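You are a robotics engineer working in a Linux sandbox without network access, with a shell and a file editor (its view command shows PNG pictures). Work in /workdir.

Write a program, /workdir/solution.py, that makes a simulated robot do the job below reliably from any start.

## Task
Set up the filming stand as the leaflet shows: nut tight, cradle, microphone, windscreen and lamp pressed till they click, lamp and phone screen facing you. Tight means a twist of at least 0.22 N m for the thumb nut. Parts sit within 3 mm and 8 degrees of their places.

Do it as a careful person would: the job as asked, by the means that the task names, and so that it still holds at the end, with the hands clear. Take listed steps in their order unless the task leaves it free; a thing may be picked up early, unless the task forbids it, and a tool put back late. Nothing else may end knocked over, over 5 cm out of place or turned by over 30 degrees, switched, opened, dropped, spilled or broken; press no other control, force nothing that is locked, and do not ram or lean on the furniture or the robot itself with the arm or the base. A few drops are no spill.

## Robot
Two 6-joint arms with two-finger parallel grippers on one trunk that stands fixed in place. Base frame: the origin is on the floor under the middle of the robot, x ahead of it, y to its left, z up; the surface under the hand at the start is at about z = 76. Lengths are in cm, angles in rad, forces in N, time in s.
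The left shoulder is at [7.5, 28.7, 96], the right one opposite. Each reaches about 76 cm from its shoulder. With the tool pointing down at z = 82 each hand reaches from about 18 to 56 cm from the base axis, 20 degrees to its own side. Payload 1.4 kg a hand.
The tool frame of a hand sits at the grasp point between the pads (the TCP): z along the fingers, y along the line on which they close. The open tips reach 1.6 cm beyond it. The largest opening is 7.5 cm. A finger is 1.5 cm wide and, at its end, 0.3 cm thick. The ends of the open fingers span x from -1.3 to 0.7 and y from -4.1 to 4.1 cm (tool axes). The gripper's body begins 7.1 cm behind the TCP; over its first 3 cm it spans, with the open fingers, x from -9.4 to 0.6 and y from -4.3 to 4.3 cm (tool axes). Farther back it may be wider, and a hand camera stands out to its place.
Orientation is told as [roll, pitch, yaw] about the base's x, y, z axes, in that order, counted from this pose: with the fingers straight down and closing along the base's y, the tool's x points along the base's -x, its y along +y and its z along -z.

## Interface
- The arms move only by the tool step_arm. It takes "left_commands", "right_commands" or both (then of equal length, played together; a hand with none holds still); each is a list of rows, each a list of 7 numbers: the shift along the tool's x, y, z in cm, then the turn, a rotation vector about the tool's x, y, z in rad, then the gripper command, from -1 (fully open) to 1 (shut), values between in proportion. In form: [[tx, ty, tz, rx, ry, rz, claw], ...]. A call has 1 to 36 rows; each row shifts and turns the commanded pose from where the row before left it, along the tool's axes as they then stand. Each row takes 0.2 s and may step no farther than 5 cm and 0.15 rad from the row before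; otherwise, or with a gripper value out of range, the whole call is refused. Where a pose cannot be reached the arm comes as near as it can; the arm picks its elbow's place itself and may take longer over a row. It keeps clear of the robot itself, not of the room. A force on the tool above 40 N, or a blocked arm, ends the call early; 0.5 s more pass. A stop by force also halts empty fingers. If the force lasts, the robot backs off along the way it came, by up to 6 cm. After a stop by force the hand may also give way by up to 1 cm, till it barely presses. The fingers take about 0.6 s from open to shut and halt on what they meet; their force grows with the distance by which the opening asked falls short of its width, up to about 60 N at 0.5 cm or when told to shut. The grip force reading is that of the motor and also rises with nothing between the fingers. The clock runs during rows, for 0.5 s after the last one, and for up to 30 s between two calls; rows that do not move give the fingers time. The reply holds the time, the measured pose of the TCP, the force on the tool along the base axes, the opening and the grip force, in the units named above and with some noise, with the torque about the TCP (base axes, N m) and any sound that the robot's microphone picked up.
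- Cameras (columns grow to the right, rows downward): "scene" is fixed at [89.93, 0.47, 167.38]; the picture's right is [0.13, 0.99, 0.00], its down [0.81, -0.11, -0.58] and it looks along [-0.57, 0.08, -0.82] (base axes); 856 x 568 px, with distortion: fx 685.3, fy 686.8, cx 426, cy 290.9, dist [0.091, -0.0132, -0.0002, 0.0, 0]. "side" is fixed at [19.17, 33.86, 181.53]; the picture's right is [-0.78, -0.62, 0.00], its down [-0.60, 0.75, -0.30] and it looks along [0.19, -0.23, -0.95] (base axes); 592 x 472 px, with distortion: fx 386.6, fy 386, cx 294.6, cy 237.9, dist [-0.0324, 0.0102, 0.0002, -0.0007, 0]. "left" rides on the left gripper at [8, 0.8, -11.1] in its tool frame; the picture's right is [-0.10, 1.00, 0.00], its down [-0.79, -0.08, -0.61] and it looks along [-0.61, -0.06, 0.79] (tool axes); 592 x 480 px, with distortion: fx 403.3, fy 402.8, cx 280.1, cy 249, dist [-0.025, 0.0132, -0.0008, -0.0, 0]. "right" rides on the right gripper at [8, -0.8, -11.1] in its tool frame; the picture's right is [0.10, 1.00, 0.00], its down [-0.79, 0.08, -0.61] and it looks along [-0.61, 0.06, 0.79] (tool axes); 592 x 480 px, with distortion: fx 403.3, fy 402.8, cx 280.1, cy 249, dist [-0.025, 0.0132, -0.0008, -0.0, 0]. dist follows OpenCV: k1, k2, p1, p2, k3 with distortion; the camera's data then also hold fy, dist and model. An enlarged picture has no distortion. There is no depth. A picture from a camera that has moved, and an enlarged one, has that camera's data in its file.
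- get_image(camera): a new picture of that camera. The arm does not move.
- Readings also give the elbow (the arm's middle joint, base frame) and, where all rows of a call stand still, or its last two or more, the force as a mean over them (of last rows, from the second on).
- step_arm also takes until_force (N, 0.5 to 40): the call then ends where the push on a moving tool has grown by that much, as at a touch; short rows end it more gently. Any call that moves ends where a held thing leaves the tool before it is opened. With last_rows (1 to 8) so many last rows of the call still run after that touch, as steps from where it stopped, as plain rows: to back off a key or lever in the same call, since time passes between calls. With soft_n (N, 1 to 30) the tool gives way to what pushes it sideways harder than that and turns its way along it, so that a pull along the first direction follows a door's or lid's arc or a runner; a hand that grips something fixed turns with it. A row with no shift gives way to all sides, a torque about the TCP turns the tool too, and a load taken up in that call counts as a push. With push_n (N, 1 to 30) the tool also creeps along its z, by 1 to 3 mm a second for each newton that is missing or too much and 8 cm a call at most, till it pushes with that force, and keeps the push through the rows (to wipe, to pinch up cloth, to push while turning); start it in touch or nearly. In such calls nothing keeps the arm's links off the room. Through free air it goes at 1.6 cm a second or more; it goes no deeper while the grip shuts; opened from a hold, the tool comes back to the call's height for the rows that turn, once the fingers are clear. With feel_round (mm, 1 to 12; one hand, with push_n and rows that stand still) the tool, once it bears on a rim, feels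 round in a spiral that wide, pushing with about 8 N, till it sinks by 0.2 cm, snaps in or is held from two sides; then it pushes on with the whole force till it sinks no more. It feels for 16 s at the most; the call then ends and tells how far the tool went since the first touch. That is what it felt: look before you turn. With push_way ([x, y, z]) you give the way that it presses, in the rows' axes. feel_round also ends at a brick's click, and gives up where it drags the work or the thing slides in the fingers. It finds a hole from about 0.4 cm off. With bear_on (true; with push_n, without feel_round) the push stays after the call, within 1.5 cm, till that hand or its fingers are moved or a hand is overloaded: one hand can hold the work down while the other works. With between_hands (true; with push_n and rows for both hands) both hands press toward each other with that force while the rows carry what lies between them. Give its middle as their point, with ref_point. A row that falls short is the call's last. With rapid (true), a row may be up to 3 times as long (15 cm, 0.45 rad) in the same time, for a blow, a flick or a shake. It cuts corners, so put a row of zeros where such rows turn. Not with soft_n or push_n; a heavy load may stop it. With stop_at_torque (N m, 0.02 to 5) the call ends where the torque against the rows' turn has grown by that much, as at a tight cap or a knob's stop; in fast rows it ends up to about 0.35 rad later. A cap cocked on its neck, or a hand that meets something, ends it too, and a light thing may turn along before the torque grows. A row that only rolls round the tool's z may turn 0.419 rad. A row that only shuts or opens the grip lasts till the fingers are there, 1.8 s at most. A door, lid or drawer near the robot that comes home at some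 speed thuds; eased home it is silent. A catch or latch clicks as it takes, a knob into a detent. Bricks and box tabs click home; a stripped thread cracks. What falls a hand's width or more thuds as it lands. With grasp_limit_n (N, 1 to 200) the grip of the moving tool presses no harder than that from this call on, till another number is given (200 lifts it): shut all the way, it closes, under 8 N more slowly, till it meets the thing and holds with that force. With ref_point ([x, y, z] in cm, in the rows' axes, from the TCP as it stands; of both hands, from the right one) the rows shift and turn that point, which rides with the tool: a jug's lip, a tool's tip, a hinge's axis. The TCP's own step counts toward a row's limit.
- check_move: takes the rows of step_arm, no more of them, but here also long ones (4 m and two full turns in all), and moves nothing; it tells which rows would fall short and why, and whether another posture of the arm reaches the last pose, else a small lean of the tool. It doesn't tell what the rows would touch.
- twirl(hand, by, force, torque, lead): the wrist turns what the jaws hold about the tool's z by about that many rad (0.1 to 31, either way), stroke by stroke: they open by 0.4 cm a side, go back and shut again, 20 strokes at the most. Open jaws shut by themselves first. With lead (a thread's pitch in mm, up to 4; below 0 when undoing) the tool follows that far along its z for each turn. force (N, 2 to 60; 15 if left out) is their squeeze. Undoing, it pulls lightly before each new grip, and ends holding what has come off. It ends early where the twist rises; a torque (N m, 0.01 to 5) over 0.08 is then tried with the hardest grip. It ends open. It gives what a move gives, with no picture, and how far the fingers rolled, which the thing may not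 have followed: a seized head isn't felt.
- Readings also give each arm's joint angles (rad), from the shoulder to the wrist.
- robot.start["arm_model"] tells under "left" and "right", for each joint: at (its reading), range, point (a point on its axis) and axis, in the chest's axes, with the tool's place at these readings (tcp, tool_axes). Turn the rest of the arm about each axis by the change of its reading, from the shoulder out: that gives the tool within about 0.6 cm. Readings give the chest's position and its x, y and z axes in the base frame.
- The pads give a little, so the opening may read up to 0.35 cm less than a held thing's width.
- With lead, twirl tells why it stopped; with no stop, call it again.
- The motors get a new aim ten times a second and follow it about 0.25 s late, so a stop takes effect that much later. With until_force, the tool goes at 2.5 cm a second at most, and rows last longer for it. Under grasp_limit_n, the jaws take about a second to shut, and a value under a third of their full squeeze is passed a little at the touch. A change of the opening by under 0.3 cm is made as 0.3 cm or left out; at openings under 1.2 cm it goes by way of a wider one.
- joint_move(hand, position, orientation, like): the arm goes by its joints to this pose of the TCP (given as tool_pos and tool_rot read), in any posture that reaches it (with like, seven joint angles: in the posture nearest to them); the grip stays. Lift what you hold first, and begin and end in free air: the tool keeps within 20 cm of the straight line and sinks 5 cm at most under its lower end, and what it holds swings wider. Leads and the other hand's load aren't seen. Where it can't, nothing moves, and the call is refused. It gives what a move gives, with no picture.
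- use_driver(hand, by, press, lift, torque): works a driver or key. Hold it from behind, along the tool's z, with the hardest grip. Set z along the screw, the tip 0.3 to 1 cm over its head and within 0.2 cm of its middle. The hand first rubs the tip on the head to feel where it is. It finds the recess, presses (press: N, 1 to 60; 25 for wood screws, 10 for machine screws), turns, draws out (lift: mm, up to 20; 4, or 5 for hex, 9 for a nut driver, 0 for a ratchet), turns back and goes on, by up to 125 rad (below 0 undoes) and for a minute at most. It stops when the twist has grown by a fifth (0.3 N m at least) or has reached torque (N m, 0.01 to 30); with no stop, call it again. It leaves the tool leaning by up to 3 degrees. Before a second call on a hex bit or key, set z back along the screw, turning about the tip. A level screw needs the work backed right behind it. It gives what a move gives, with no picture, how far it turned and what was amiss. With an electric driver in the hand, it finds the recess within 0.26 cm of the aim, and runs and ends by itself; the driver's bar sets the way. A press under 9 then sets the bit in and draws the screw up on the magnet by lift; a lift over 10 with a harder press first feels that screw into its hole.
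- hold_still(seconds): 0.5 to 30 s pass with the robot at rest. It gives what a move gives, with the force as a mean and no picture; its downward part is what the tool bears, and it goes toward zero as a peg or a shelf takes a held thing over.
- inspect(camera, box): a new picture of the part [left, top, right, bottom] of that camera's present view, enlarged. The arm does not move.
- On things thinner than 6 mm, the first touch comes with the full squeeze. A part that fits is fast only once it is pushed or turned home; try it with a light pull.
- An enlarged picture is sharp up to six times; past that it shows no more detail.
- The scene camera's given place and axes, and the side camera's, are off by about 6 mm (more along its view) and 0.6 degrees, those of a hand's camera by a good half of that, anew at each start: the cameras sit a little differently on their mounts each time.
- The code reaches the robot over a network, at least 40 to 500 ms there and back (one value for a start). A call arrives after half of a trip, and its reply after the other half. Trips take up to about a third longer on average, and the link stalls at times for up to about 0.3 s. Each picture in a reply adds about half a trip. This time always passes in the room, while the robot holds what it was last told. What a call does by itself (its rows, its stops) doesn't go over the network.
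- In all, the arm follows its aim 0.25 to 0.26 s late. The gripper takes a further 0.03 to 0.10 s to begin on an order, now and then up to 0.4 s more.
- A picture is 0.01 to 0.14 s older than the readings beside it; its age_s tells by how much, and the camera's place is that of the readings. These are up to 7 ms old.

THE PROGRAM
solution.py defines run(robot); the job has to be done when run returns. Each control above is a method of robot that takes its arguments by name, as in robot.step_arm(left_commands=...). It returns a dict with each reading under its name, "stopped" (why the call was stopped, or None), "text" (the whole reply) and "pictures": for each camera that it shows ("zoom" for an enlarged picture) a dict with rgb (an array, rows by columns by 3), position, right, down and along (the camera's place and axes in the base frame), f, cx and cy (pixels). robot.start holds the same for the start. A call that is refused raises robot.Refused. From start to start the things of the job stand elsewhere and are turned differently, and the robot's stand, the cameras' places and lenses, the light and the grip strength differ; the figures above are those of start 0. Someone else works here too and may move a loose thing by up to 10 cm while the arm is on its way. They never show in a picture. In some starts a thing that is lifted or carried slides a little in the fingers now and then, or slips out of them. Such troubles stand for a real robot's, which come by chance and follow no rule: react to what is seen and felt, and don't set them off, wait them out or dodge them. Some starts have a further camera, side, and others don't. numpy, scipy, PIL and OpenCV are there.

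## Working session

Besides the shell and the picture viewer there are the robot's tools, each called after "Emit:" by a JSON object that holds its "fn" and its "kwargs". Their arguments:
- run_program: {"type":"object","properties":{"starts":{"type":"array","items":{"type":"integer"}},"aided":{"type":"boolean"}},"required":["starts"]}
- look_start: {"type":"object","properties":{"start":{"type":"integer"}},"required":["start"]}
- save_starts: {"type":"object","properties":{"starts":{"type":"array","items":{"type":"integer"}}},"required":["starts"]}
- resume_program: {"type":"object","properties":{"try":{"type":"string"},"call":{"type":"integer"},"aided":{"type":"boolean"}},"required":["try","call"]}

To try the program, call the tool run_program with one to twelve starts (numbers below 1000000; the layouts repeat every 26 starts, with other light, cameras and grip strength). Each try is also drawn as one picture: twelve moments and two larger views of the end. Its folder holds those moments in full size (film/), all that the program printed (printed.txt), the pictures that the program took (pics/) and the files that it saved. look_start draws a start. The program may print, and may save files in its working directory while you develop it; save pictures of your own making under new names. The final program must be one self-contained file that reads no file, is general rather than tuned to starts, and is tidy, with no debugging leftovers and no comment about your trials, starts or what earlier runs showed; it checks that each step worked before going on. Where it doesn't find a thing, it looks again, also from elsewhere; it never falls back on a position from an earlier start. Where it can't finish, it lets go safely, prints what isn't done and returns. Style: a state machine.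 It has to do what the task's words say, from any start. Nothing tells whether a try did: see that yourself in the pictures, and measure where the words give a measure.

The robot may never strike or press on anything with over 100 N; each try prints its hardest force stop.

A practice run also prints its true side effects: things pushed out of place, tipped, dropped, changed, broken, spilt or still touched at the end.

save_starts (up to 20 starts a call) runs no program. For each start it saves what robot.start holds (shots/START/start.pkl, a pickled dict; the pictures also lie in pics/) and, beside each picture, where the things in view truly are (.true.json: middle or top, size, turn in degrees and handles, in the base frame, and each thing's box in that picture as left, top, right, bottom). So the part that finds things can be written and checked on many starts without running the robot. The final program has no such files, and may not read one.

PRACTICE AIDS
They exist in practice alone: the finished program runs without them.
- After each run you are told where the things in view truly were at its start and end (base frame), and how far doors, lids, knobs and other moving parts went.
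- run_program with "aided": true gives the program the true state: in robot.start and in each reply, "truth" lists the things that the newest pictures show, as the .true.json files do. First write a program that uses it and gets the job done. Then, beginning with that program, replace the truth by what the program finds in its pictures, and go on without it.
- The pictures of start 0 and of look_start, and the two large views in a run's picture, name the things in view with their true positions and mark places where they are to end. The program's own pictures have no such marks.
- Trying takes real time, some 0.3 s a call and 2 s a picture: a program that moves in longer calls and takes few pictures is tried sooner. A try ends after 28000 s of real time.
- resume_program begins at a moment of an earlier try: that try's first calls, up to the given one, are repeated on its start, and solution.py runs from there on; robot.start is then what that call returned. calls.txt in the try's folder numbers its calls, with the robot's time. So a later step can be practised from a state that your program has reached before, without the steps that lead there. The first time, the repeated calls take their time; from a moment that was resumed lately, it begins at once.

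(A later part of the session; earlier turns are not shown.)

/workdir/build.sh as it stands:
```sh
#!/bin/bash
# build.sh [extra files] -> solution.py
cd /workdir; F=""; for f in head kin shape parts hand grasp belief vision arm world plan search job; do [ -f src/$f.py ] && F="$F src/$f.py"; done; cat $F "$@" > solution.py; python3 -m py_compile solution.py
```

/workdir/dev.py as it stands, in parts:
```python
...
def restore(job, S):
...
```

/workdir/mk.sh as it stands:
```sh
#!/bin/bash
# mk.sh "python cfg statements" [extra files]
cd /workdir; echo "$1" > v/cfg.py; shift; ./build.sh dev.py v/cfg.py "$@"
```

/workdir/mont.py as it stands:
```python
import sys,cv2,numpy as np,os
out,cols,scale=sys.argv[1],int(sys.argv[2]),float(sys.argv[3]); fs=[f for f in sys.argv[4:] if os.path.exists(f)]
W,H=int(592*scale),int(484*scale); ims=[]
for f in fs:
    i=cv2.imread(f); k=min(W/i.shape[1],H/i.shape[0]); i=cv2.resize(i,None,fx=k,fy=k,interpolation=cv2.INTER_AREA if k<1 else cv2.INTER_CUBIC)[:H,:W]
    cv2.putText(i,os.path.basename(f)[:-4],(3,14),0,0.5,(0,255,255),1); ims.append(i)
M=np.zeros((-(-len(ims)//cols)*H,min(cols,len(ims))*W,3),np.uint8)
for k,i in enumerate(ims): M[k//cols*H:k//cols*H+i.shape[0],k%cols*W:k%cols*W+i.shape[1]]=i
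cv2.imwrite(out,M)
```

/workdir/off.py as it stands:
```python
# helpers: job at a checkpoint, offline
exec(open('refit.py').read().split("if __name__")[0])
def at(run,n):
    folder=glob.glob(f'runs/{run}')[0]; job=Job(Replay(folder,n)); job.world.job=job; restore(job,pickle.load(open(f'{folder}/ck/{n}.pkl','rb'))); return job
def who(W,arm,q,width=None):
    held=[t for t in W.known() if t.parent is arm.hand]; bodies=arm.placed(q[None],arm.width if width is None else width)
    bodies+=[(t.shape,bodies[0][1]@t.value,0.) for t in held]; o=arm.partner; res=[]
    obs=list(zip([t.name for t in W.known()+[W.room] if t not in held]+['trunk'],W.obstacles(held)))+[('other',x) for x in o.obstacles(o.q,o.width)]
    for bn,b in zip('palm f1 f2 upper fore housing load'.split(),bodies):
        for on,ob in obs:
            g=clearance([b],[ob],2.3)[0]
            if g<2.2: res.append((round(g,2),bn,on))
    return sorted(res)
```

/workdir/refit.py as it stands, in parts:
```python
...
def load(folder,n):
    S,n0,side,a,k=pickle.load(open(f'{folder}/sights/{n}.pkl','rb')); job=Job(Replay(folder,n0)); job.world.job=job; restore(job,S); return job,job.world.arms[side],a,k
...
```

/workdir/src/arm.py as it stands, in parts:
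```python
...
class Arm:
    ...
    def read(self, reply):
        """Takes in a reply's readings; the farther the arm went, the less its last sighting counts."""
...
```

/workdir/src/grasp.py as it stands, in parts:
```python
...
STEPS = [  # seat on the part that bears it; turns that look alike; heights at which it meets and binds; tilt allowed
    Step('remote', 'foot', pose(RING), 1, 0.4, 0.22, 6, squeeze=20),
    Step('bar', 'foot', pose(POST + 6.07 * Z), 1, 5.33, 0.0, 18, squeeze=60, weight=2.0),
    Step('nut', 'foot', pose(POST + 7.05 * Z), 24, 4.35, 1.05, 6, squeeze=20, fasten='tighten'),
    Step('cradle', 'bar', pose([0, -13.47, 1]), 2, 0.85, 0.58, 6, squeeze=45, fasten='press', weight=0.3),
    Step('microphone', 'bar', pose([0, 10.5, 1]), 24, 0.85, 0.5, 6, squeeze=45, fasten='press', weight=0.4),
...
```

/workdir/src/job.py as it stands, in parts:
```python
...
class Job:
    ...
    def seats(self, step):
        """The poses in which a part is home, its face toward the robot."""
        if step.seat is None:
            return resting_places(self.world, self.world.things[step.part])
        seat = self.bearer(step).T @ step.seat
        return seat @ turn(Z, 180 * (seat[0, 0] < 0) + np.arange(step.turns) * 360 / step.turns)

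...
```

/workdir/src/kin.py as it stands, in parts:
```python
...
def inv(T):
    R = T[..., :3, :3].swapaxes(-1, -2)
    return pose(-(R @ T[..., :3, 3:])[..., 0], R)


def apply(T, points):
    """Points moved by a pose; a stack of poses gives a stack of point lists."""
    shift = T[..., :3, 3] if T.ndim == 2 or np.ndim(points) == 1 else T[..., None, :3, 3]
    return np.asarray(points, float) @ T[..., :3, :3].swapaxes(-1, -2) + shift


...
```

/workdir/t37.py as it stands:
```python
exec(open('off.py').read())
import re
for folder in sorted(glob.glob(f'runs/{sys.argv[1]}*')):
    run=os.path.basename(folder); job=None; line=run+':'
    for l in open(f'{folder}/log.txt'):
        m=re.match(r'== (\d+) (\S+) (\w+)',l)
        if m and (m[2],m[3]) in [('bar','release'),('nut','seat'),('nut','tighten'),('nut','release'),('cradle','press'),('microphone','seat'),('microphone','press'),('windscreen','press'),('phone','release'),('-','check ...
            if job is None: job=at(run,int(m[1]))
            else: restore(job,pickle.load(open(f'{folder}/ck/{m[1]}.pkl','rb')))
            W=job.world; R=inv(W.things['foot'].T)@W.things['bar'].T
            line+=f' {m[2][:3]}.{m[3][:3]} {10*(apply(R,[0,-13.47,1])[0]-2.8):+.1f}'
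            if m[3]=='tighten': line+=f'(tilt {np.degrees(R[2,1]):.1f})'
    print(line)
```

```bash
cd /workdir && cat > t46.py <<'E'
exec(open('off.py').read())
import re
for folder in sorted(sum((glob.glob(f'runs/{p}*') for p in sys.argv[1:]),[])):
    run=os.path.basename(folder); job=None; line=run[:3]+run[9:]+':'; L=open(f'{folder}/log.txt').read().split('\n'); g=''
    for i,l in enumerate(L):
        m=re.match(r'== (\d+) (\S+) (\w+)',l)
        if l.startswith('  route'): g=l.split()[1][:4]
        if m and (m[2],m[3]) in [('phone','release'),('phone','straighten'),('lamp','pick'),('-','check')]:
            if job is None: job=at(run,int(m[1]))
            else: restore(job,pickle.load(open(f'{folder}/ck/{m[1]}.pkl','rb')))
            W=job.world; S=job.seats(STEPS[6])[0]; R=inv(S)@W.things['phone'].T
            b=10*R[:2,3]; mid=10*apply(R,[0,0,7.35])[:2]
            line+=f' {m[3][:3]}{"("+g+")" if m[3]=="release" else ""} b{b[0]:+.1f},{b[1]:+.1f} m{mid[0]:+.1f},{mid[1]:+.1f} |'
    print(line)
E
./mk.sh pass; python3 t46.py 055 056 058
```

```text
055112: rel(L0.8) b-0.4,+0.2 m-0.5,+0.2 | pic b-0.1,+0.0 m-0.2,+1.2 | che b-0.1,+0.3 m-0.4,+0.1 |
055115: rel(L7.2) b+1.6,-0.1 m+1.1,+0.6 | pic b+0.2,+0.5 m+1.0,+0.7 | che b-0.2,-0.8 m+0.0,-0.6 |
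055121: rel(R7.2) b+1.4,-0.0 m-0.4,+0.4 | pic b-0.0,-0.0 m+0.9,-0.2 | che b+0.7,-0.8 m+0.8,-0.8 |
055122: rel(R7.2) b+2.3,+1.3 m+1.6,+0.7 | pic b+0.9,+0.7 m-0.6,+0.5 | che b+0.0,+0.7 m-1.5,+0.4 |
055123: rel(L7.2) b+1.2,+0.6 m+1.5,+0.6 | str b+3.0,+0.8 m-1.5,+0.5 | rel(R7.2) b+2.3,+0.1 m+1.8,-0.6 | pic b+0.7,+0.2 m+0.9,-0.7 | che b+1.0,-0.3 m-0.7,-1.5 |
055125: rel(R0.8) b-0.2,-185.0 m-0.2,-184.5 | rel(L7.2) b+1.3,-0.4 m+0.9,-0.3 | pic b+0.3,-0.2 m+0.2,-0.2 | che b+0.6,-1.1 m-0.3,-1.0 |
055126: rel(L7.2) b+1.6,-0.2 m+1.6,-0.1 | pic b+0.4,-0.2 m+1.2,-0.3 | che b+0.2,-0.2 m+0.2,-0.3 |
055129: rel(L0.8) b-0.4,+0.5 m-0.3,+0.1 | pic b-1.1,+0.1 m-1.0,+0.5 | che b-1.1,-0.3 m-1.1,-0.4 |
055135: rel(L0.8) b-0.8,+1.4 m+0.0,+1.2 | pic b-0.0,-0.0 m+0.7,+0.2 | che b+0.3,-0.9 m+0.7,-0.8 |
055140: rel(L7.2) b+1.8,+0.3 m+1.1,+0.6 | pic b+0.1,+0.1 m+1.5,+0.1 | che b+0.5,+0.0 m+0.9,-0.4 |
056141: rel(L7.2) b+2.2,-1.0 m+1.9,-0.6 | pic b+0.0,+0.3 m-2.6,+0.4 | che b+1.1,-0.1 m-2.6,+0.0 |
056142: rel(R7.2) b+2.8,+1.3 m+1.3,+0.8 | pic b+0.9,+0.6 m+0.8,+0.8 | che b+0.0,+0.3 m-0.0,+0.1 |
056143: rel(R7.2) b+2.3,+0.1 m+1.9,+0.3 | pic b-0.1,-0.0 m-1.1,+0.0 | che b-0.0,-0.5 m-1.7,-0.5 |
056144: rel(L7.2) b+1.1,+0.8 m+0.9,+0.4 | pic b+0.3,+0.5 m+1.2,+0.2 | che b+0.2,-0.2 m+0.6,-0.2 |
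056145: rel(L7.2) b+1.1,+0.8 m+1.1,+0.7 | pic b+0.1,+0.8 m+1.2,+1.0 | che b+0.3,+0.4 m+0.2,+0.6 |
056146: rel(R7.2) b+1.4,+0.8 m+1.5,+0.9 | pic b-0.4,+0.6 m+0.8,+1.2 | che b-0.2,+0.0 m+0.3,+0.6 |
056147: rel(R7.2) b+1.5,+1.2 m+1.5,+0.8 | pic b+0.5,+0.7 m+0.7,+0.9 | che b+0.6,+0.2 m+0.0,+0.5 |
056148: rel(R7.2) b+2.2,+1.3 m+1.2,+0.8 | pic b+0.9,+0.6 m-0.5,+1.0 | che b-0.2,+0.4 m-1.8,+0.5 |
056149: rel(L7.2) b+2.4,+1.0 m+1.7,+0.9 | rel(R7.2) b+1.0,-0.2 m+1.2,-0.1 | pic b+0.0,-0.3 m+1.1,-0.1 | che b+0.7,-0.9 m+0.6,-0.8 |
056150: rel(R7.2) b+1.8,+0.8 m+0.6,+0.9 | pic b+2.8,+0.6 m+2.7,+0.8 | che b+2.6,+0.1 m+2.0,+0.2 |
058152: rel(L7.2) b+0.9,+1.1 m+1.0,+0.8 | pic b+0.3,+0.8 m+0.9,+0.8 | che b-0.1,-0.2 m+0.2,-0.1 |
058153: rel(L7.2) b+1.5,-0.3 m+0.2,-0.1 | pic b+0.4,-0.3 m+0.9,-0.4 | che b+0.3,+0.1 m+0.3,+0.1 |
058158: rel(R7.2) b+2.9,+1.2 m+1.1,+1.1 | pic b+0.8,+0.6 m+1.9,+1.1 | che b+0.1,+0.2 m+1.0,+0.4 |
058161: rel(L0.8) b+0.6,+0.4 m+0.7,+0.5 | pic b-0.6,+0.1 m-0.8,-1.9 | che b+0.0,+0.0 m+0.0,+0.1 |
058162: rel(L7.2) b+1.7,+1.0 m+1.4,+0.6 | pic b-0.2,-0.0 m+1.5,+0.2 | che b+0.2,+0.0 m+0.9,+0.4 |
058163: rel(L7.2) b+0.9,+0.9 m+0.7,+0.9 | pic b+0.6,+0.7 m+1.3,+0.8 | che b+0.3,+0.8 m+0.6,+1.0 |
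058164:
058165: rel(L7.2) b+1.2,+0.6 m+0.9,+0.1 | pic b+0.5,+0.3 m+1.5,+0.1 | che b+0.6,-0.3 m+0.3,-0.5 |
```

Emit:
{"fn": "run_program", "kwargs": {"starts": [175,176,177,178,179,180,181,182,183,184]}}

```text
start 175: the program ran to its end; ended at 1490 s after 684 calls; force stops 0; side effects: none; picture: runs/062_start175/film.png
truly, at the start (base frame, cm): shutter remote middle [45.9, -38.0, 77.5], turned -96.0 degrees; cross bar middle [35.0, -6.0, 78.4], turned -90.0 degrees; pink phone middle [54.5, -37.0, 84.2], turned 0.0 degrees; thumb nut middle [30.5, -30.4, 77.6], turned 128.0 degrees; phone cradle middle [50.3, -23.4, 77.7], turned -71.0 degrees; microphone middle [47.4, 15.8, 78.1], turned 31.0 degrees; foam windscreen middle [35.5, 27.0, 78.9], turned -173.0 degrees; small ring lamp middle [54.0, 25.0, 87.6], turned -90.0 degrees; filming stand work board middle [47.0, -5.0, 78.0], turned -90.0 degrees; filming stand foot middle [52.0, -5.0, 82.6], turned -90.0 degrees
truly, at the end (base frame, cm): shutter remote middle [49.3, -5.0, 78.9], turned -90.0 degrees; cross bar middle [54.8, -7.0, 83.4], turned -89.0 degrees; pink phone middle [55.0, -18.6, 91.9], turned -90.0 degrees; thumb nut middle [54.8, -5.0, 84.6], turned 104.0 degrees; phone cradle middle [55.0, -18.5, 85.1], turned 90.0 degrees; microphone middle [54.7, 5.5, 86.6], turned 177.0 degrees; foam windscreen middle [54.7, 5.5, 90.0], turned 126.0 degrees; small ring lamp middle [54.8, -5.0, 95.7], turned -90.0 degrees
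cradle: it lies the other way round
phone: the fingers missed it
The stand is set up.

start 176: the program ran to its end; ended at 1401 s after 642 calls; force stops 0; side effects: none; picture: runs/062_start176/film.png
truly, at the start (base frame, cm): shutter remote middle [31.5, -28.9, 77.5], turned -79.0 degrees; cross bar middle [30.0, -1.0, 78.4], turned -90.0 degrees; pink phone middle [49.5, -32.0, 84.2], turned 0.0 degrees; thumb nut middle [52.9, -25.6, 77.6], turned -54.0 degrees; phone cradle middle [45.0, -20.1, 77.7], turned -153.0 degrees; microphone middle [43.9, 22.8, 77.9], turned -20.0 degrees; foam windscreen middle [33.7, 24.0, 78.9], turned -73.0 degrees; small ring lamp middle [49.0, 30.0, 87.6], turned -90.0 degrees; filming stand work board middle [42.0, 0.0, 78.0], turned -90.0 degrees; filming stand foot middle [47.0, 0.0, 82.6], turned -90.0 degrees
truly, at the end (base frame, cm): shutter remote middle [44.2, 0.0, 78.9], turned -90.0 degrees; cross bar middle [49.8, -2.0, 83.4], turned -90.0 degrees; pink phone middle [49.7, -13.5, 91.8], turned -91.0 degrees; thumb nut middle [49.8, 0.0, 84.6], turned -27.0 degrees; phone cradle middle [49.7, -13.5, 85.0], turned 88.0 degrees; microphone middle [49.8, 10.5, 86.6], turned -173.0 degrees; foam windscreen middle [49.8, 10.5, 90.0], turned -21.0 degrees; small ring lamp middle [49.8, 0.0, 95.7], turned -91.0 degrees
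remote: it does not show where it was
cradle: stopped in row 8 (left hand): the held thing left the tool; the commanded pose is now the measured one
The stand is set up.

start 177: the program ran to its end; ended at 1372 s after 661 calls; force stops 0; side effects: none; picture: runs/062_start177/film.png
truly, at the start (base frame, cm): shutter remote middle [44.6, -32.9, 77.5], turned -21.0 degrees; cross bar middle [40.0, 4.0, 78.4], turned -90.0 degrees; pink phone middle [59.5, -27.0, 84.2], turned 0.0 degrees; thumb nut middle [56.9, -36.2, 77.6], turned -137.0 degrees; phone cradle middle [43.9, -16.5, 77.7], turned -99.0 degrees; microphone middle [50.8, 31.1, 77.9], turned -179.0 degrees; foam windscreen middle [40.7, 31.9, 78.9], turned -52.0 degrees; small ring lamp middle [59.0, 35.0, 87.6], turned -90.0 degrees; filming stand work board middle [52.0, 5.0, 78.0], turned -90.0 degrees; filming stand foot middle [57.0, 5.0, 82.6], turned -90.0 degrees
truly, at the end (base frame, cm): shutter remote middle [54.2, 5.0, 78.9], turned -88.0 degrees; cross bar middle [59.8, 3.0, 83.4], turned -90.0 degrees; pink phone middle [59.8, -8.4, 91.9], turned -91.0 degrees; thumb nut middle [59.8, 5.0, 84.6], turned -114.0 degrees; phone cradle middle [59.8, -8.5, 85.1], turned 89.0 degrees; microphone middle [59.8, 15.4, 86.6], turned -164.0 degrees; foam windscreen middle [59.8, 15.4, 90.0], turned -141.0 degrees; small ring lamp middle [59.8, 5.0, 95.7], turned -90.0 degrees
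cradle: it lies the other way round
cradle: it does not show where it was
The stand is set up.

start 178: the program ran to its end; ended at 1202 s after 592 calls; force stops 0; side effects: none; picture: runs/062_start178/film.png
truly, at the start (base frame, cm): shutter remote middle [37.3, -39.4, 77.5], turned -131.0 degrees; cross bar middle [30.0, -6.0, 78.4], turned -90.0 degrees; pink phone middle [49.5, -37.0, 84.2], turned 0.0 degrees; thumb nut middle [53.3, -26.2, 77.6], turned -19.0 degrees; phone cradle middle [30.3, -24.6, 77.7], turned -16.0 degrees; microphone middle [46.3, 12.4, 77.9], turned 127.0 degrees; foam windscreen middle [34.1, 27.1, 78.9], turned -147.0 degrees; small ring lamp middle [49.0, 25.0, 87.6], turned -90.0 degrees; filming stand work board middle [42.0, -5.0, 78.0], turned -90.0 degrees; filming stand foot middle [47.0, -5.0, 82.6], turned -90.0 degrees
truly, at the end (base frame, cm): shutter remote middle [44.2, -5.0, 78.9], turned -90.0 degrees; cross bar middle [49.8, -7.0, 83.4], turned -89.0 degrees; pink phone middle [49.8, -18.5, 91.9], turned -90.0 degrees; thumb nut middle [49.8, -5.0, 84.6], turned 18.0 degrees; phone cradle middle [49.9, -18.5, 85.1], turned 90.0 degrees; microphone middle [49.7, 5.5, 86.6], turned -95.0 degrees; foam windscreen middle [49.7, 5.5, 90.0], turned 125.0 degrees; small ring lamp middle [49.8, -5.0, 95.7], turned -90.0 degrees
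phone: the fingers are held up
The stand is set up.

start 179: the program ran to its end; ended at 1064 s after 589 calls; force stops 0; side effects: none; picture: runs/062_start179/film.png
truly, at the start (base frame, cm): shutter remote middle [40.4, -39.1, 77.5], turned 21.0 degrees; cross bar middle [30.0, -6.0, 78.4], turned -90.0 degrees; pink phone middle [49.5, -37.0, 84.2], turned 0.0 degrees; thumb nut middle [30.3, -38.4, 77.6], turned -40.0 degrees; phone cradle middle [54.1, -27.9, 77.7], turned -95.0 degrees; microphone middle [32.3, 13.9, 77.9], turned -63.0 degrees; foam windscreen middle [36.2, 18.9, 78.9], turned 10.0 degrees; small ring lamp middle [49.0, 25.0, 87.6], turned -90.0 degrees; filming stand work board middle [42.0, -5.0, 78.0], turned -90.0 degrees; filming stand foot middle [47.0, -5.0, 82.6], turned -90.0 degrees
truly, at the end (base frame, cm): shutter remote middle [44.3, -5.0, 78.9], turned -90.0 degrees; cross bar middle [49.8, -7.0, 83.4], turned -91.0 degrees; pink phone middle [49.7, -18.6, 91.8], turned -92.0 degrees; thumb nut middle [49.8, -5.0, 84.6], turned -84.0 degrees; phone cradle middle [49.7, -18.5, 85.0], turned 88.0 degrees; microphone middle [49.9, 5.5, 86.6], turned -154.0 degrees; foam windscreen middle [49.9, 5.5, 90.0], turned -30.0 degrees; small ring lamp middle [49.8, -5.0, 95.7], turned -90.0 degrees
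The stand is set up.

start 180: the program ran to its end; ended at 1069 s after 516 calls; force stops 0; side effects: none; picture: runs/062_start180/film.png
truly, at the start (base frame, cm): shutter remote middle [33.7, -35.5, 77.5], turned 49.0 degrees; cross bar middle [25.0, -1.0, 78.4], turned -90.0 degrees; pink phone middle [44.5, -32.0, 84.2], turned 0.0 degrees; thumb nut middle [38.2, -16.2, 77.6], turned -135.0 degrees; phone cradle middle [30.1, -26.0, 77.7], turned 150.0 degrees; microphone middle [40.0, 21.9, 77.9], turned -82.0 degrees; foam windscreen middle [30.5, 32.3, 78.9], turned 21.0 degrees; small ring lamp middle [44.0, 30.0, 87.6], turned -90.0 degrees; filming stand work board middle [37.0, 0.0, 78.0], turned -90.0 degrees; filming stand foot middle [42.0, 0.0, 82.6], turned -90.0 degrees; leaflet middle [67.0, 0.0, 89.3], turned -90.0 degrees
truly, at the end (base frame, cm): shutter remote middle [39.2, -0.1, 78.9], turned -90.0 degrees; cross bar middle [44.8, -2.0, 83.4], turned -90.0 degrees; pink phone middle [44.7, -13.6, 91.9], turned -91.0 degrees; thumb nut middle [44.8, 0.0, 84.6], turned -69.0 degrees; phone cradle middle [44.7, -13.5, 85.1], turned 89.0 degrees; microphone middle [44.9, 10.5, 86.5], turned 113.0 degrees; foam windscreen middle [44.9, 10.5, 90.0], turned -104.0 degrees; small ring lamp middle [44.8, 0.0, 95.7], turned -90.0 degrees
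The stand is set up.

start 181: the program ran to its end; ended at 1016 s after 528 calls; force stops 0; side effects: none; picture: runs/062_start181/film.png
truly, at the start (base frame, cm): shutter remote middle [34.0, -17.5, 77.5], turned -176.0 degrees; cross bar middle [25.0, 14.0, 78.4], turned -90.0 degrees; pink phone middle [44.5, -17.0, 84.2], turned 0.0 degrees; thumb nut middle [40.2, -9.9, 77.6], turned 127.0 degrees; phone cradle middle [28.8, -7.2, 77.7], turned -110.0 degrees; microphone middle [39.5, 36.7, 77.9], turned -139.0 degrees; foam windscreen middle [26.5, 40.5, 78.9], turned 174.0 degrees; small ring lamp middle [44.0, 45.0, 87.6], turned -90.0 degrees; filming stand work board middle [37.0, 15.0, 78.0], turned -90.0 degrees; filming stand foot middle [42.0, 15.0, 82.6], turned -90.0 degrees; leaflet middle [67.0, 15.0, 89.3], turned -90.0 degrees
truly, at the end (base frame, cm): shutter remote middle [39.2, 15.0, 78.9], turned -90.0 degrees; cross bar middle [44.8, 13.0, 83.4], turned -90.0 degrees; pink phone middle [44.9, 1.5, 91.8], turned -90.0 degrees; thumb nut middle [44.8, 15.0, 84.6], turned 179.0 degrees; phone cradle middle [44.8, 1.5, 85.0], turned 90.0 degrees; microphone middle [44.9, 25.5, 86.6], turned -151.0 degrees; foam windscreen middle [44.9, 25.5, 90.0], turned 56.0 degrees; small ring lamp middle [44.8, 15.0, 95.7], turned -90.0 degrees; dragon t-shirt middle [35.4, -60.4, 80.1], its own corners (two of the hem, then the upper outer ends) [[21.9, -56.0, 76.2], [35.5, -58.6, 76.1], [26.9, -68.0, 76.3], [28.5, -52.6, 76.1]], the middle of its top edge [49.4, -61.3, 76.9], 13% lying open; filming stand work board middle [37.0, 15.0, 78.0], turned -90.0 degrees; filming stand foot middle [42.0, 15.0, 82.6], turned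 -90.0 degrees
nut: it does not show where it was
The stand is set up.

start 182: the program ran to its end; ended at 1543 s after 767 calls; force stops 0; side effects: none; picture: runs/062_start182/film.png
truly, at the start (base frame, cm): shutter remote middle [50.0, -29.2, 77.5], turned 6.0 degrees; cross bar middle [30.0, 9.0, 78.4], turned -90.0 degrees; pink phone middle [49.5, -22.0, 84.2], turned 0.0 degrees; thumb nut middle [55.0, -9.8, 77.6], turned 160.0 degrees; phone cradle middle [46.8, -7.5, 77.7], turned 170.0 degrees; microphone middle [42.3, 27.5, 77.9], turned 114.0 degrees; foam windscreen middle [32.3, 38.5, 78.9], turned -63.0 degrees; small ring lamp middle [49.0, 40.0, 87.6], turned -90.0 degrees; filming stand work board middle [42.0, 10.0, 78.0], turned -90.0 degrees; filming stand foot middle [47.0, 10.0, 82.6], turned -90.0 degrees
truly, at the end (base frame, cm): shutter remote middle [44.2, 10.0, 78.9], turned -88.0 degrees; cross bar middle [49.8, 8.0, 83.4], turned -90.0 degrees; pink phone middle [49.9, -3.5, 91.9], turned -92.0 degrees; thumb nut middle [49.8, 10.0, 84.6], turned 170.0 degrees; phone cradle middle [49.9, -3.5, 85.1], turned 89.0 degrees; microphone middle [49.7, 20.5, 86.6], turned -104.0 degrees; foam windscreen middle [49.7, 20.4, 90.0], turned -34.0 degrees; small ring lamp middle [49.8, 10.0, 95.7], turned -90.0 degrees; dragon t-shirt middle [40.4, -65.4, 80.1], its own corners (two of the hem, then the upper outer ends) [[26.9, -61.0, 76.2], [40.5, -63.6, 76.1], [31.9, -73.0, 76.3], [33.5, -57.6, 76.1]], the middle of its top edge [54.4, -66.3, 76.9], 13% lying open; filming stand work board middle [42.0, 10.0, 78.0], turned -90.0 degrees
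remote: it lies the other way round
remote: no hold can take it
remote: stopped in row 3 (right hand): the held thing left the tool; the commanded pose is now the measured one
remote: it does not go into its place
The stand is set up.

start 183: the program ran to its end; ended at 1178 s after 566 calls; force stops 0; side effects: none; picture: runs/062_start183/film.png
truly, at the start (base frame, cm): shutter remote middle [38.5, -27.2, 77.5], turned -168.0 degrees; cross bar middle [30.0, 4.0, 78.4], turned -90.0 degrees; pink phone middle [49.5, -27.0, 84.2], turned 0.0 degrees; thumb nut middle [44.1, -19.3, 77.6], turned 135.0 degrees; phone cradle middle [30.4, -26.4, 77.7], turned -86.0 degrees; microphone middle [45.0, 27.9, 77.9], turned 15.0 degrees; foam windscreen middle [31.0, 31.3, 78.9], turned -55.0 degrees; small ring lamp middle [49.0, 35.0, 87.6], turned -90.0 degrees; filming stand work board middle [42.0, 5.0, 78.0], turned -90.0 degrees; filming stand foot middle [47.0, 5.0, 82.6], turned -90.0 degrees
truly, at the end (base frame, cm): shutter remote middle [44.3, 5.0, 78.9], turned -90.0 degrees; cross bar middle [49.8, 3.0, 83.4], turned -91.0 degrees; pink phone middle [49.3, -8.6, 91.9], turned -93.0 degrees; thumb nut middle [49.8, 5.0, 84.6], turned 125.0 degrees; phone cradle middle [49.5, -8.5, 85.1], turned 87.0 degrees; microphone middle [50.0, 15.5, 86.6], turned -88.0 degrees; foam windscreen middle [50.0, 15.5, 90.0], turned -109.0 degrees; small ring lamp middle [49.8, 5.0, 95.7], turned -90.0 degrees
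cradle: it lies the other way round
The stand is set up.

start 184: the program ran to its end; ended at 1079 s after 620 calls; force stops 0; side effects: none; picture: runs/062_start184/film.png
truly, at the start (base frame, cm): shutter remote middle [33.5, -25.1, 77.5], turned 113.0 degrees; cross bar middle [30.0, 9.0, 78.4], turned -90.0 degrees; pink phone middle [49.5, -22.0, 84.2], turned 0.0 degrees; thumb nut middle [53.9, -7.9, 77.6], turned -17.0 degrees; phone cradle middle [42.7, -31.6, 77.7], turned -106.0 degrees; microphone middle [35.1, 33.4, 77.9], turned -85.0 degrees; foam windscreen middle [39.2, 42.0, 78.9], turned -86.0 degrees; small ring lamp middle [49.0, 40.0, 87.6], turned -90.0 degrees; filming stand work board middle [42.0, 10.0, 78.0], turned -90.0 degrees; filming stand foot middle [47.0, 10.0, 82.6], turned -90.0 degrees
truly, at the end (base frame, cm): shutter remote middle [44.2, 10.0, 78.9], turned -90.0 degrees; cross bar middle [49.8, 8.0, 83.4], turned -89.0 degrees; pink phone middle [49.8, -3.6, 91.9], turned -90.0 degrees; thumb nut middle [49.8, 10.0, 84.6], turned -1.0 degrees; phone cradle middle [49.9, -3.5, 85.1], turned 90.0 degrees; microphone middle [49.7, 20.5, 86.6], turned 169.0 degrees; foam windscreen middle [49.7, 20.5, 90.0], turned -58.0 degrees; small ring lamp middle [49.8, 10.0, 95.7], turned -89.0 degrees; dragon t-shirt middle [40.4, -65.4, 80.1], its own corners (two of the hem, then the upper outer ends) [[26.9, -61.0, 76.2], [40.5, -63.6, 76.1], [31.9, -73.0, 76.3], [33.5, -57.6, 76.1]], the middle of its top edge [54.4, -66.3, 76.9], 13% lying open; filming stand work board middle [42.0, 10.0, 78.0], turned -90.0 degrees; filming stand foot middle [47.0, 10.0, 82.6], turned -90.0 degrees
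nut: stopped in row 21 (left hand): the held thing left the tool; the commanded pose is now the measured one
cradle: it lies the other way round
The stand is set up.
```

```bash
cd /workdir && python3 t37.py 062; python3 t46.py 062; grep -n "skew\|== .* nut\|== .*press" runs/062_start183/log.txt | cut -c1-90
```

```text
062_start175: bar.rel +0.5 nut.sea +0.0 nut.tig +0.3(tilt 13.5) nut.rel +0.0 nut.tig -1.7(tilt 0.1) nut.rel -0.0 nut.tig +1.8(tilt 0.1) nut.rel -0.0 cra.pre +0.8 mic.sea +0.7 mic.pre +1.3 win.pre +1.4 pho.rel +1.3 -.che +1.6
062_start176: bar.rel -0.5 nut.sea +0.4 nut.tig +0.8(tilt 14.2) nut.rel -0.0 nut.tig +1.1(tilt 0.1) nut.rel +0.0 cra.pre -1.1 mic.sea -1.7 mic.pre -1.0 win.pre -0.5 pho.rel -0.7 -.che -0.4
062_start177: bar.rel +0.8 nut.sea +1.3 nut.tig +1.3(tilt 15.0) nut.rel -0.0 nut.tig +1.2(tilt 0.1) nut.rel +0.0 cra.pre -0.8 mic.sea -0.8 mic.pre -0.7 win.pre -0.9 pho.rel -0.2 -.che -0.3
062_start178: bar.rel -0.1 nut.sea +1.2 nut.tig +1.0(tilt 13.6) nut.rel -0.0 nut.tig -2.3(tilt 0.1) nut.rel +0.0 nut.tig +1.4(tilt -0.1) nut.rel -0.0 cra.pre +1.0 mic.sea +0.8 mic.pre +1.1 win.pre +1.3 pho.rel +1.1 -.che +1.8
062_start179: bar.rel +0.0 nut.sea +0.9 nut.tig +0.9(tilt 13.9) nut.rel -0.0 nut.tig +1.1(tilt 0.2) nut.rel -0.0 cra.pre -0.0 mic.sea -0.6 mic.pre -0.5 win.pre -1.2 pho.rel -1.7 -.che -1.3
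062_start180: bar.rel -0.6 nut.sea +0.7 nut.tig +0.7(tilt 13.5) nut.rel +0.0 nut.tig +1.3(tilt 0.0) nut.rel -0.0 cra.pre -0.9 mic.sea -0.8 mic.pre -0.2 win.pre -0.9 pho.rel -0.8 -.che -0.5
062_start181: bar.rel +0.3 nut.sea +0.8 nut.tig +1.0(tilt 14.0) nut.rel -0.0 nut.tig +1.1(tilt -0.1) nut.rel -0.0 cra.pre -0.2 mic.sea -0.2 mic.pre -0.1 win.pre -0.1 pho.rel +0.0 -.che +0.1
062_start182: bar.rel +0.3 nut.sea +1.1 nut.tig +1.1(tilt 14.9) nut.rel -0.0 nut.tig -8.4(tilt 0.1) nut.rel -0.0 nut.tig +1.2(tilt 0.1) nut.rel -0.0 cra.pre +0.2 mic.sea +0.2 mic.pre +0.4 win.pre +0.9 pho.rel +0.4 -.che +0.6
062_start183: bar.rel +0.9 nut.sea +1.6 nut.tig +1.6(tilt 14.9) nut.rel +0.0 nut.tig +1.3(tilt 0.1) nut.rel +0.0 cra.pre -0.7 mic.sea -3.0 mic.pre -2.6 win.pre -3.0 pho.rel -2.9 -.che -2.3
062_start184: bar.rel +0.5 nut.sea +1.5 nut.tig +1.1(tilt 15.0) nut.tig -8.0(tilt 0.4) nut.rel -0.0 nut.tig -3.3(tilt -0.1) nut.rel -0.0 nut.tig +1.3(tilt 0.1) nut.rel -0.0 cra.pre +1.1 mic.sea +1.5 mic.pre +1.4 win.pre +1.3 pho.rel +2.2 -.che +1.0
062175: rel(L7.2) b+1.8,+0.1 m+1.8,-0.1 | pic b+0.2,-0.1 m+1.4,-0.2 | che b+0.4,-0.2 m+0.8,-0.9 |
062176: rel(R7.2) b+1.9,+0.5 m+1.3,+0.5 | pic b+2.4,-0.3 m+2.3,-0.4 | che b+2.5,-0.4 m+2.2,-0.3 |
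062177: rel(R7.2) b+1.4,+0.0 m+1.9,-0.1 | pic b+0.0,+0.1 m+1.0,+0.5 | che b+0.3,-0.1 m+0.8,+0.5 |
062178: rel(L7.2) b+1.1,+1.2 m+0.9,+0.8 | pic b+0.1,+0.7 m+1.4,+0.7 | che b-0.2,+1.2 m+0.2,+1.1 |
062179: rel(L7.2) b+1.7,-0.0 m+1.7,-0.2 | pic b+0.2,-0.3 m+1.5,-0.4 | che b+1.0,-1.4 m+1.1,-1.3 |
062180: rel(R7.2) b+2.9,-0.1 m+2.6,-0.1 | pic b+0.9,-0.1 m+1.2,-0.0 | che b+0.4,-0.8 m+0.6,-0.7 |
062181: rel(L0.8) b-0.7,-0.0 m-0.7,-0.0 | pic b-0.9,+0.1 m-1.1,-1.8 | che b+0.5,+0.3 m+0.2,-0.1 |
062182: rel(R7.2) b+2.3,+0.9 m+1.3,+0.8 | pic b-0.2,+0.8 m+0.9,+1.1 | che b+0.2,+0.4 m+0.0,+0.5 |
062183: rel(R7.2) b+2.3,+0.1 m+1.4,-0.4 | pic b+2.4,-0.1 m+2.3,-0.3 | che b+2.4,+0.3 m+2.5,+0.3 |
062184: rel(R7.2) b+1.2,+0.6 m+1.4,+0.7 | pic b-0.3,+0.6 m+0.1,+0.8 | che b+0.3,-0.0 m-0.2,+0.6 |
55:== 85 nut plan clock 168 real 293 cpu 45 mem 411
57:== 85 nut pick clock 168 real 295 cpu 45 mem 411
66:== 102 nut plan clock 202 real 330 cpu 49 mem 411
68:== 102 nut seat clock 202 real 330 cpu 49 mem 411
77:== 117 nut tighten clock 225 real 369 cpu 53 mem 411
148:== 248 nut release clock 559 real 836 cpu 61 mem 411
150:== 252 nut square clock 564 real 844 cpu 62 mem 411
151:  257 skew -4.09 ['left', 'right', 'scene', 'side']
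152:  260 skew -3.98 ['right']
154:  262 skew -4.03 ['right']
158:  267 skew -1.46 ['right']
160:  269 skew -0.79 ['right']
162:  271 skew -0.56 ['right']
164:  273 skew -0.39 ['right']
166:  275 skew -0.17 ['right']
168:  277 skew +0.07 ['right']
170:  279 skew +0.29 ['right']
172:  281 skew +0.49 ['right']
174:== 284 nut tighten clock 616 real 944 cpu 70 mem 411
189:== 301 nut release clock 650 real 988 cpu 72 mem 411
191:== 305 nut square clock 654 real 995 cpu 74 mem 411
192:  310 skew -0.30 ['left', 'right', 'scene', 'side']
240:== 368 cradle press clock 789 real 1220 cpu 103 mem 411
279:== 423 microphone press clock 904 real 1394 cpu 125 mem 411
311:== 464 windscreen press clock 976 real 1503 cpu 133 mem 411
367:== 548 lamp press clock 1142 real 1712 cpu 156 mem 411
```

```bash
cd /workdir && for s in 175 178; do echo "--- $s"; awk '/phone hand_over/{f=1} f{print; if (/SETBACK/) {exit}}' runs/062_start$s/log.txt | cut -c1-190 | tail -14; grep -A1 "phone plan" runs/062_start$s/log.txt | grep route | cut -c1-230; done
```

```text
--- 175
== 557 phone hand_over clock 1215 real 1785 cpu 154 mem 366
  563 see phone 0.77 vinf [left:0.53 scene:0.10] inhand [1.6 2.5 1.5]mm [ 0.5 -0.7  0.8]
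  565 settle True in 2 err [ 0.4 -0.4 -0.7] 0.4deg margin 0.35
  566 see phone 0.72 vinf [left:0.54] inhand [-5.3 -1.  -0.2]mm [-0.6  3.9  2.3]
  569 settle True in 3 err [ 0.2 -0.2  0. ] 0.5deg margin 0.42
  571 settle False in 2 err [-1.2  1.2  2.3] 0.3deg margin 0.44
  572 see phone 0.66 vinf [left:0.54] inhand [-0.3 -0.2  0.1]mm [-0.2  0.3  0.9]
  574 settle True in 2 err [-0.5 -0.4  1. ] 0.0deg margin 0.46
  575 grip left 0.0 40 -> 0.0 0.6
  !! SETBACK the fingers missed it
  route L2.1[-0.9  0.   0.8] [45.2 15.3 78.5] h30 l32 > [35.  -5.6 78.5] h-60 l34 _ R2.1[-0.9  0.   2.9] [36.1 -7.4 78.5] h121 l30 > [53.4  6.2 86.4] h-14 l60 cost 8.0
  route L2.1[-0.9  0.   0.8] [45.4 15.1 78.9] h33 l27 > [35.  -5.6 78.6] h-60 l34 _ R2.1[-0.9  0.   2.9] [36.  -7.4 78.6] h121 l30 > [53.3  6.2 86.4] h-14 l60 cost 7.7
  route L2.1[-0.8 -0.   0.8] [45.3 15.2 81.1] h30 l26 > [34.9 -5.6 78.5] h-60 l33 _ R2.1[-0.9  0.   2.9] [36.  -7.4 78.6] h121 l30 > [53.3  6.3 86.5] h-14 l60 cost 7.9
  route R2.1[-0.9  0.   2.9] [36.  -7.5 78.6] h120 l30 > [53.3  6.3 86.4] h-14 l60 cost 2.4
  route R2.1[-0.9 -0.   3. ] [35.9 -7.5 81.2] h121 l31 > [53.2  6.3 86.5] h-14 l59 cost 1.7
  route R0.8[-0.   2.  10.4] [ 52.5 -36.4  86.8] h2 l10 > [ 32.2 -10.1  96.1] h39 l60 ^ L7.2[-0.7  0.   4.8] [35.5 -5.9 93.4] h-105 l36 > [ 54.1 -18.   88.9] h1 l89 cost 14.4
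  route R0.8[ 0.   2.  10.4] [ 52.8 -36.4  91.7] h-6 l12 > [ 32.2 -10.1  96.1] h39 l59 ^ L7.2[-0.7  0.   4.8] [35.5 -5.9 93.4] h-105 l36 > [ 54.1 -17.9  88.9] h1 l89 cost 13.3
  route R0.8[ 0.   1.7 10.2] [ 32.3 -10.9  96.2] h35 l59 > [32.2 -9.8 95.9] h40 l60 ^ L7.2[-0.7  0.   4.8] [35.5 -5.9 93.4] h-105 l36 > [ 54.1 -17.9  88.9] h1 l89 cost 16.6
  route L7.2[-0.8  0.   4.8] [35.5 -5.6 93.2] h-107 l36 > [ 53.9 -17.9  88.9] h1 l91 cost 3.0
--- 178
== 467 phone hand_over clock 943 real 1493 cpu 142 mem 416
  473 see phone 0.72 vinf [left:0.64 right:0.71] inhand [0.9 0.3 1.1]mm [-0.1  0.2 -0. ]
  475 settle True in 2 err [-0.4 -0.8  0. ] 0.3deg margin 0.32
  476 see phone 0.75 vinf [left:0.58] inhand [ 1.1 -0.   0.1]mm [ 0.  -0.5 -0. ]
  480 settle False in 4 err [ 1.3 -1.   4.1] 1.5deg margin 0.32
  482 settle False in 2 err [-0.7  0.1  3.7] 0.6deg margin 0.35
  !! SETBACK the fingers are held up
  route L2.1[-1.3  0.4  3.6] [46.1 12.4 79. ] h-19 l29 > [49.4  4.3 87.1] h42 l66 cost 6.0
  route L2.1[-1.3  0.4  3.6] [46.6 13.1 80.2] h-21 l29 > [49.4  4.4 87.1] h41 l65 cost 5.3
  route R0.8[-0.   0.4 12.5] [ 49.5 -37.2  88.9] h-2 l10 > [29.6 -9.9 96.4] h39 l60 ^ L7.2[-0.7  0.   4.8] [35.5 -5.9 93.4] h-105 l36 > [ 49.7 -18.8  88.9] h-1 l91 cost 13.2
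  route R0.8[ 0.1  0.6 12.4] [ 49.2 -37.3  93.6] h-2 l8 > [ 29.7 -10.1  96.4] h38 l61 ^ L7.2[-0.7  0.   4.8] [35.5 -5.9 93.4] h-105 l36 > [ 49.7 -18.8  88.9] h-1 l91 cost 12.4
  route R0.8[-0.   0.6 12.2] [ 29.7 -10.4  95.8] h38 l60 > [29.9 -9.9 96.4] h39 l61 ^ L7.2[-0.7  0.   4.8] [35.5 -5.9 93.4] h-105 l36 > [ 49.6 -18.8  88.9] h-1 l91 cost 16.1
  route L7.2[-0.5  0.   4.8] [35.4 -5.7 92.8] h-99 l38 > [ 49.8 -18.7  88.9] h-1 l91 cost 3.1
```

```bash
cd /workdir && sed -n 228,256p runs/062_start183/log.txt | cut -c1-200; ls runs/062_start175/ov | sed -n '/056/,/059/p' | tr '\n' ' '; python3 mont.py v/m.png 3 0.8 runs/062_start175/ov/0563_left.jpg runs/062_start175/ov/0566_left.jpg runs/062_start175/ov/0572_left.jpg runs/062_start178/ov/0473_left.jpg runs/062_start178/ov/0476_left.jpg runs/062_start178/ov/0473_right.jpg; sed -n '/575 grip/,/phone seat/p' runs/062_start175/log.txt | cut -c1-170
```

```text
== 347 cradle plan clock 745 real 1115 cpu 97 mem 411
  route L3.2[-0.9 -3.3  1.6] [36.4  6.  80.7] h173 l1 > [ 48.9 -11.6  85. ] h-0 l90 cost 2.7
== 347 cradle seat clock 745 real 1115 cpu 97 mem 411
  354 see cradle 0.76 v154 [left:0.64 scene:0.70] inhand [0.  0.2 0.2]mm [ 0.3 -0.2 -0.4] toseat [ 0.6 -2.8 44.1]mm [-0.4 -0.6 -0.6] sd [0.36 0.34 0.32]
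  356 settle True in 2 err [-0.2 -0.3 -0.9] 0.3deg margin 0.28
  359 see cradle 0.72 v154 [left:0.65 scene:0.72 right:0.54] inhand [-0.2  0.1  0. ]mm [-0.1  0.1  0. ] toseat [ 1.7  1.5 10.2]mm [-0.1 -0.1  0.2] sd [0.24 0.28 0.22]
  361 settle True in 2 err [-0.1  0.2  0.1] 0.7deg margin 0.28
    362 push rows 3 F [-1.7  2.3  2.7] M [0.03 0.04 0.  ] w 3.14 off [ 0.3 -0.3  8.6]
    363 push rows 20 F [ 0.1 -0.5  0.7] M [ 0.03  0.02 -0.04] w 3.14 off [-0.6 -0.4  7.1]
    364 push rows 20 F [ 1.  -1.1  3.4] M [ 0.15 -0.04 -0.04] w 3.12 off [-0.6 -1.1  5.1]
    365 push rows 2 F [-2.6  2.4  1.9] M [0.04 0.   0.05] w 3.14 off [1.6 1.7 5.5]
  368 see cradle 0.70 v154 [left:0.67 scene:0.73 right:0.53] inhand [0.3 0.1 0.3]mm [ 0.2 -2.   0.1] toseat [-0.3 -0.2  5.7]mm [ 0.4  0.1 -0.1] sd [0.23 0.27 0.21]
== 368 cradle press clock 789 real 1220 cpu 103 mem 411
    369 push rows 3 F [-1.3  0.3  6.2] M [ 0.23 -0.03  0.04] w 3.12 off [-0.2 -0.7  4.4]
    370 push rows 3 F [-0.1 -1.8 11.6] M [ 0.37 -0.06  0.04] w 3.12 off [-0.5 -0.7  1.6]
   >> 371 heard: snap
    371 push rows 3 F [-0.9  1.3 12. ] M [ 0.34 -0.03  0.01] w 3.12 off [-0.2 -0.1 -2.6]
    372 push rows 6 F [ 1.3 -2.7  0. ] M [0.09 0.01 0.  ] w 3.12 off [0.2 0.6 1.3]
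== 372 cradle release clock 799 real 1239 cpu 103 mem 411
  376 see cradle 0.69 v154 [left:0.65 right:0.61] toseat [-0.2 -0.   0.7]mm [ 0.1 -1.9 -1.5] sd [0.37 0.35 0.22]
== 376 microphone plan clock 802 real 1251 cpu 104 mem 411
  route L2.1[-0.8  0.   0.7] [43.2 27.  78.3] h15 l44 > [ 30.4 -11.7  78.3] h-60 l44 _ R2.1[-1.   0.   2.7] [ 31.4 -13.5  78.5] h121 l15 > [49.1 15.3 86.1] h14 l75 cost 8.3
== 376 microphone pick clock 802 real 1255 cpu 108 mem 411
  382 see microphone 0.77 v82 [left:0.57 scene:0.71] togrip [-15.8   0.7 -75.3]mm [-0.9 -0.7 -0. ]
  384 settle False in 2 err [-0.1  0.5 -1.9] 0.4deg margin 0.54
  385 see microphone 0.55 v98 [left:0.69] togrip [  1.4  -0.3 -31.2]mm [-0.   0.2  0.2]
  387 settle True in 2 err [1.1 0.3 0.3] 0.1deg margin 0.60
  388 see microphone 0.64 v114 [left:0.73] togrip [-1.7 -1.   0.6]mm [0.2 0.  0. ]
  389 settle True in 1 err [ 0.9 -0.   0.2] 0.5deg margin 0.61
0563_left.jpg 0563_scene.jpg 0566_left.jpg 0572_left.jpg 0581_left.jpg 0581_right.jpg 0581_scene.jpg 0587_left.jpg 0587_scene.jpg 0590_left.jpg   575 grip left 0.0 40 -> 0.0 0.6
  !! SETBACK the fingers missed it
== 575 phone recover clock 1263 real 1839 cpu 157 mem 366
  576 grip right 0.0 40 -> 0.79 35.1
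  581 see phone 0.80 vinf [right:0.68 scene:0.23 left:0.57] inhand [5.9 1.9 1. ]mm [ 0.7 -4.5 -3.2]
== 581 phone plan clock 1268 real 1850 cpu 158 mem 366
  route R0.8[ 0.   1.7 10.2] [ 32.3 -10.9  96.2] h35 l59 > [32.2 -9.8 95.9] h40 l60 ^ L7.2[-0.7  0.   4.8] [35.5 -5.9 93.4] h-105 l36 > [ 54.1 -17.9  88.9] h1 l89 cost 16
== 581 phone hand_over clock 1268 real 1852 cpu 161 mem 366
  587 see phone 0.68 vinf [left:0.56 scene:0.20] inhand [-2.6  3.   0.6]mm [1.3 0.9 0.2]
  589 settle False in 2 err [-1.5  0.6 -1.4] 0.9deg margin 0.36
  590 see phone 0.66 vinf [left:0.56] inhand [-0.   1.8 -0.5]mm [ 1.3  0.1 -0.1]
  593 settle True in 3 err [ 0.7 -0.1 -0.8] 0.7deg margin 0.33
  595 settle False in 2 err [-1.7  0.5 -2.3] 0.9deg margin 0.37
  596 see phone 0.71 vinf [left:0.50] inhand [-4.1  0.2 -1. ]mm [0.2 3.3 0.8]
  599 settle False in 3 err [ 0.7 -0.3  2.7] 2.6deg margin 0.39
  600 grip left 0.0 40 -> 7.13 34.9
    601 push rows 3 F [-1.2 -1.5  0.9] M [-0.07 -0.02  0.02] w 0.79 off [-148.2  141.4   66.2]
    602 push rows 3 F [-0.1  0.6 -0.9] M [-0.01 -0.09  0.  ] w 7.13 off [-147.9  141.8   66.1]
  606 see phone 0.69 vinf [left:0.51 right:0.71] inhand [ 1.5 62.4 84.1]mm [ 63.4  56.5 -72.8]
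== 606 phone plan clock 1320 real 1913 cpu 165 mem 366
  route L7.2[-0.8  0.   4.8] [35.5 -5.6 93.2] h-107 l36 > [ 53.9 -17.9  88.9] h1 l91 cost 3.0
== 606 phone seat clock 1320 real 1913 cpu 165 mem 366
```

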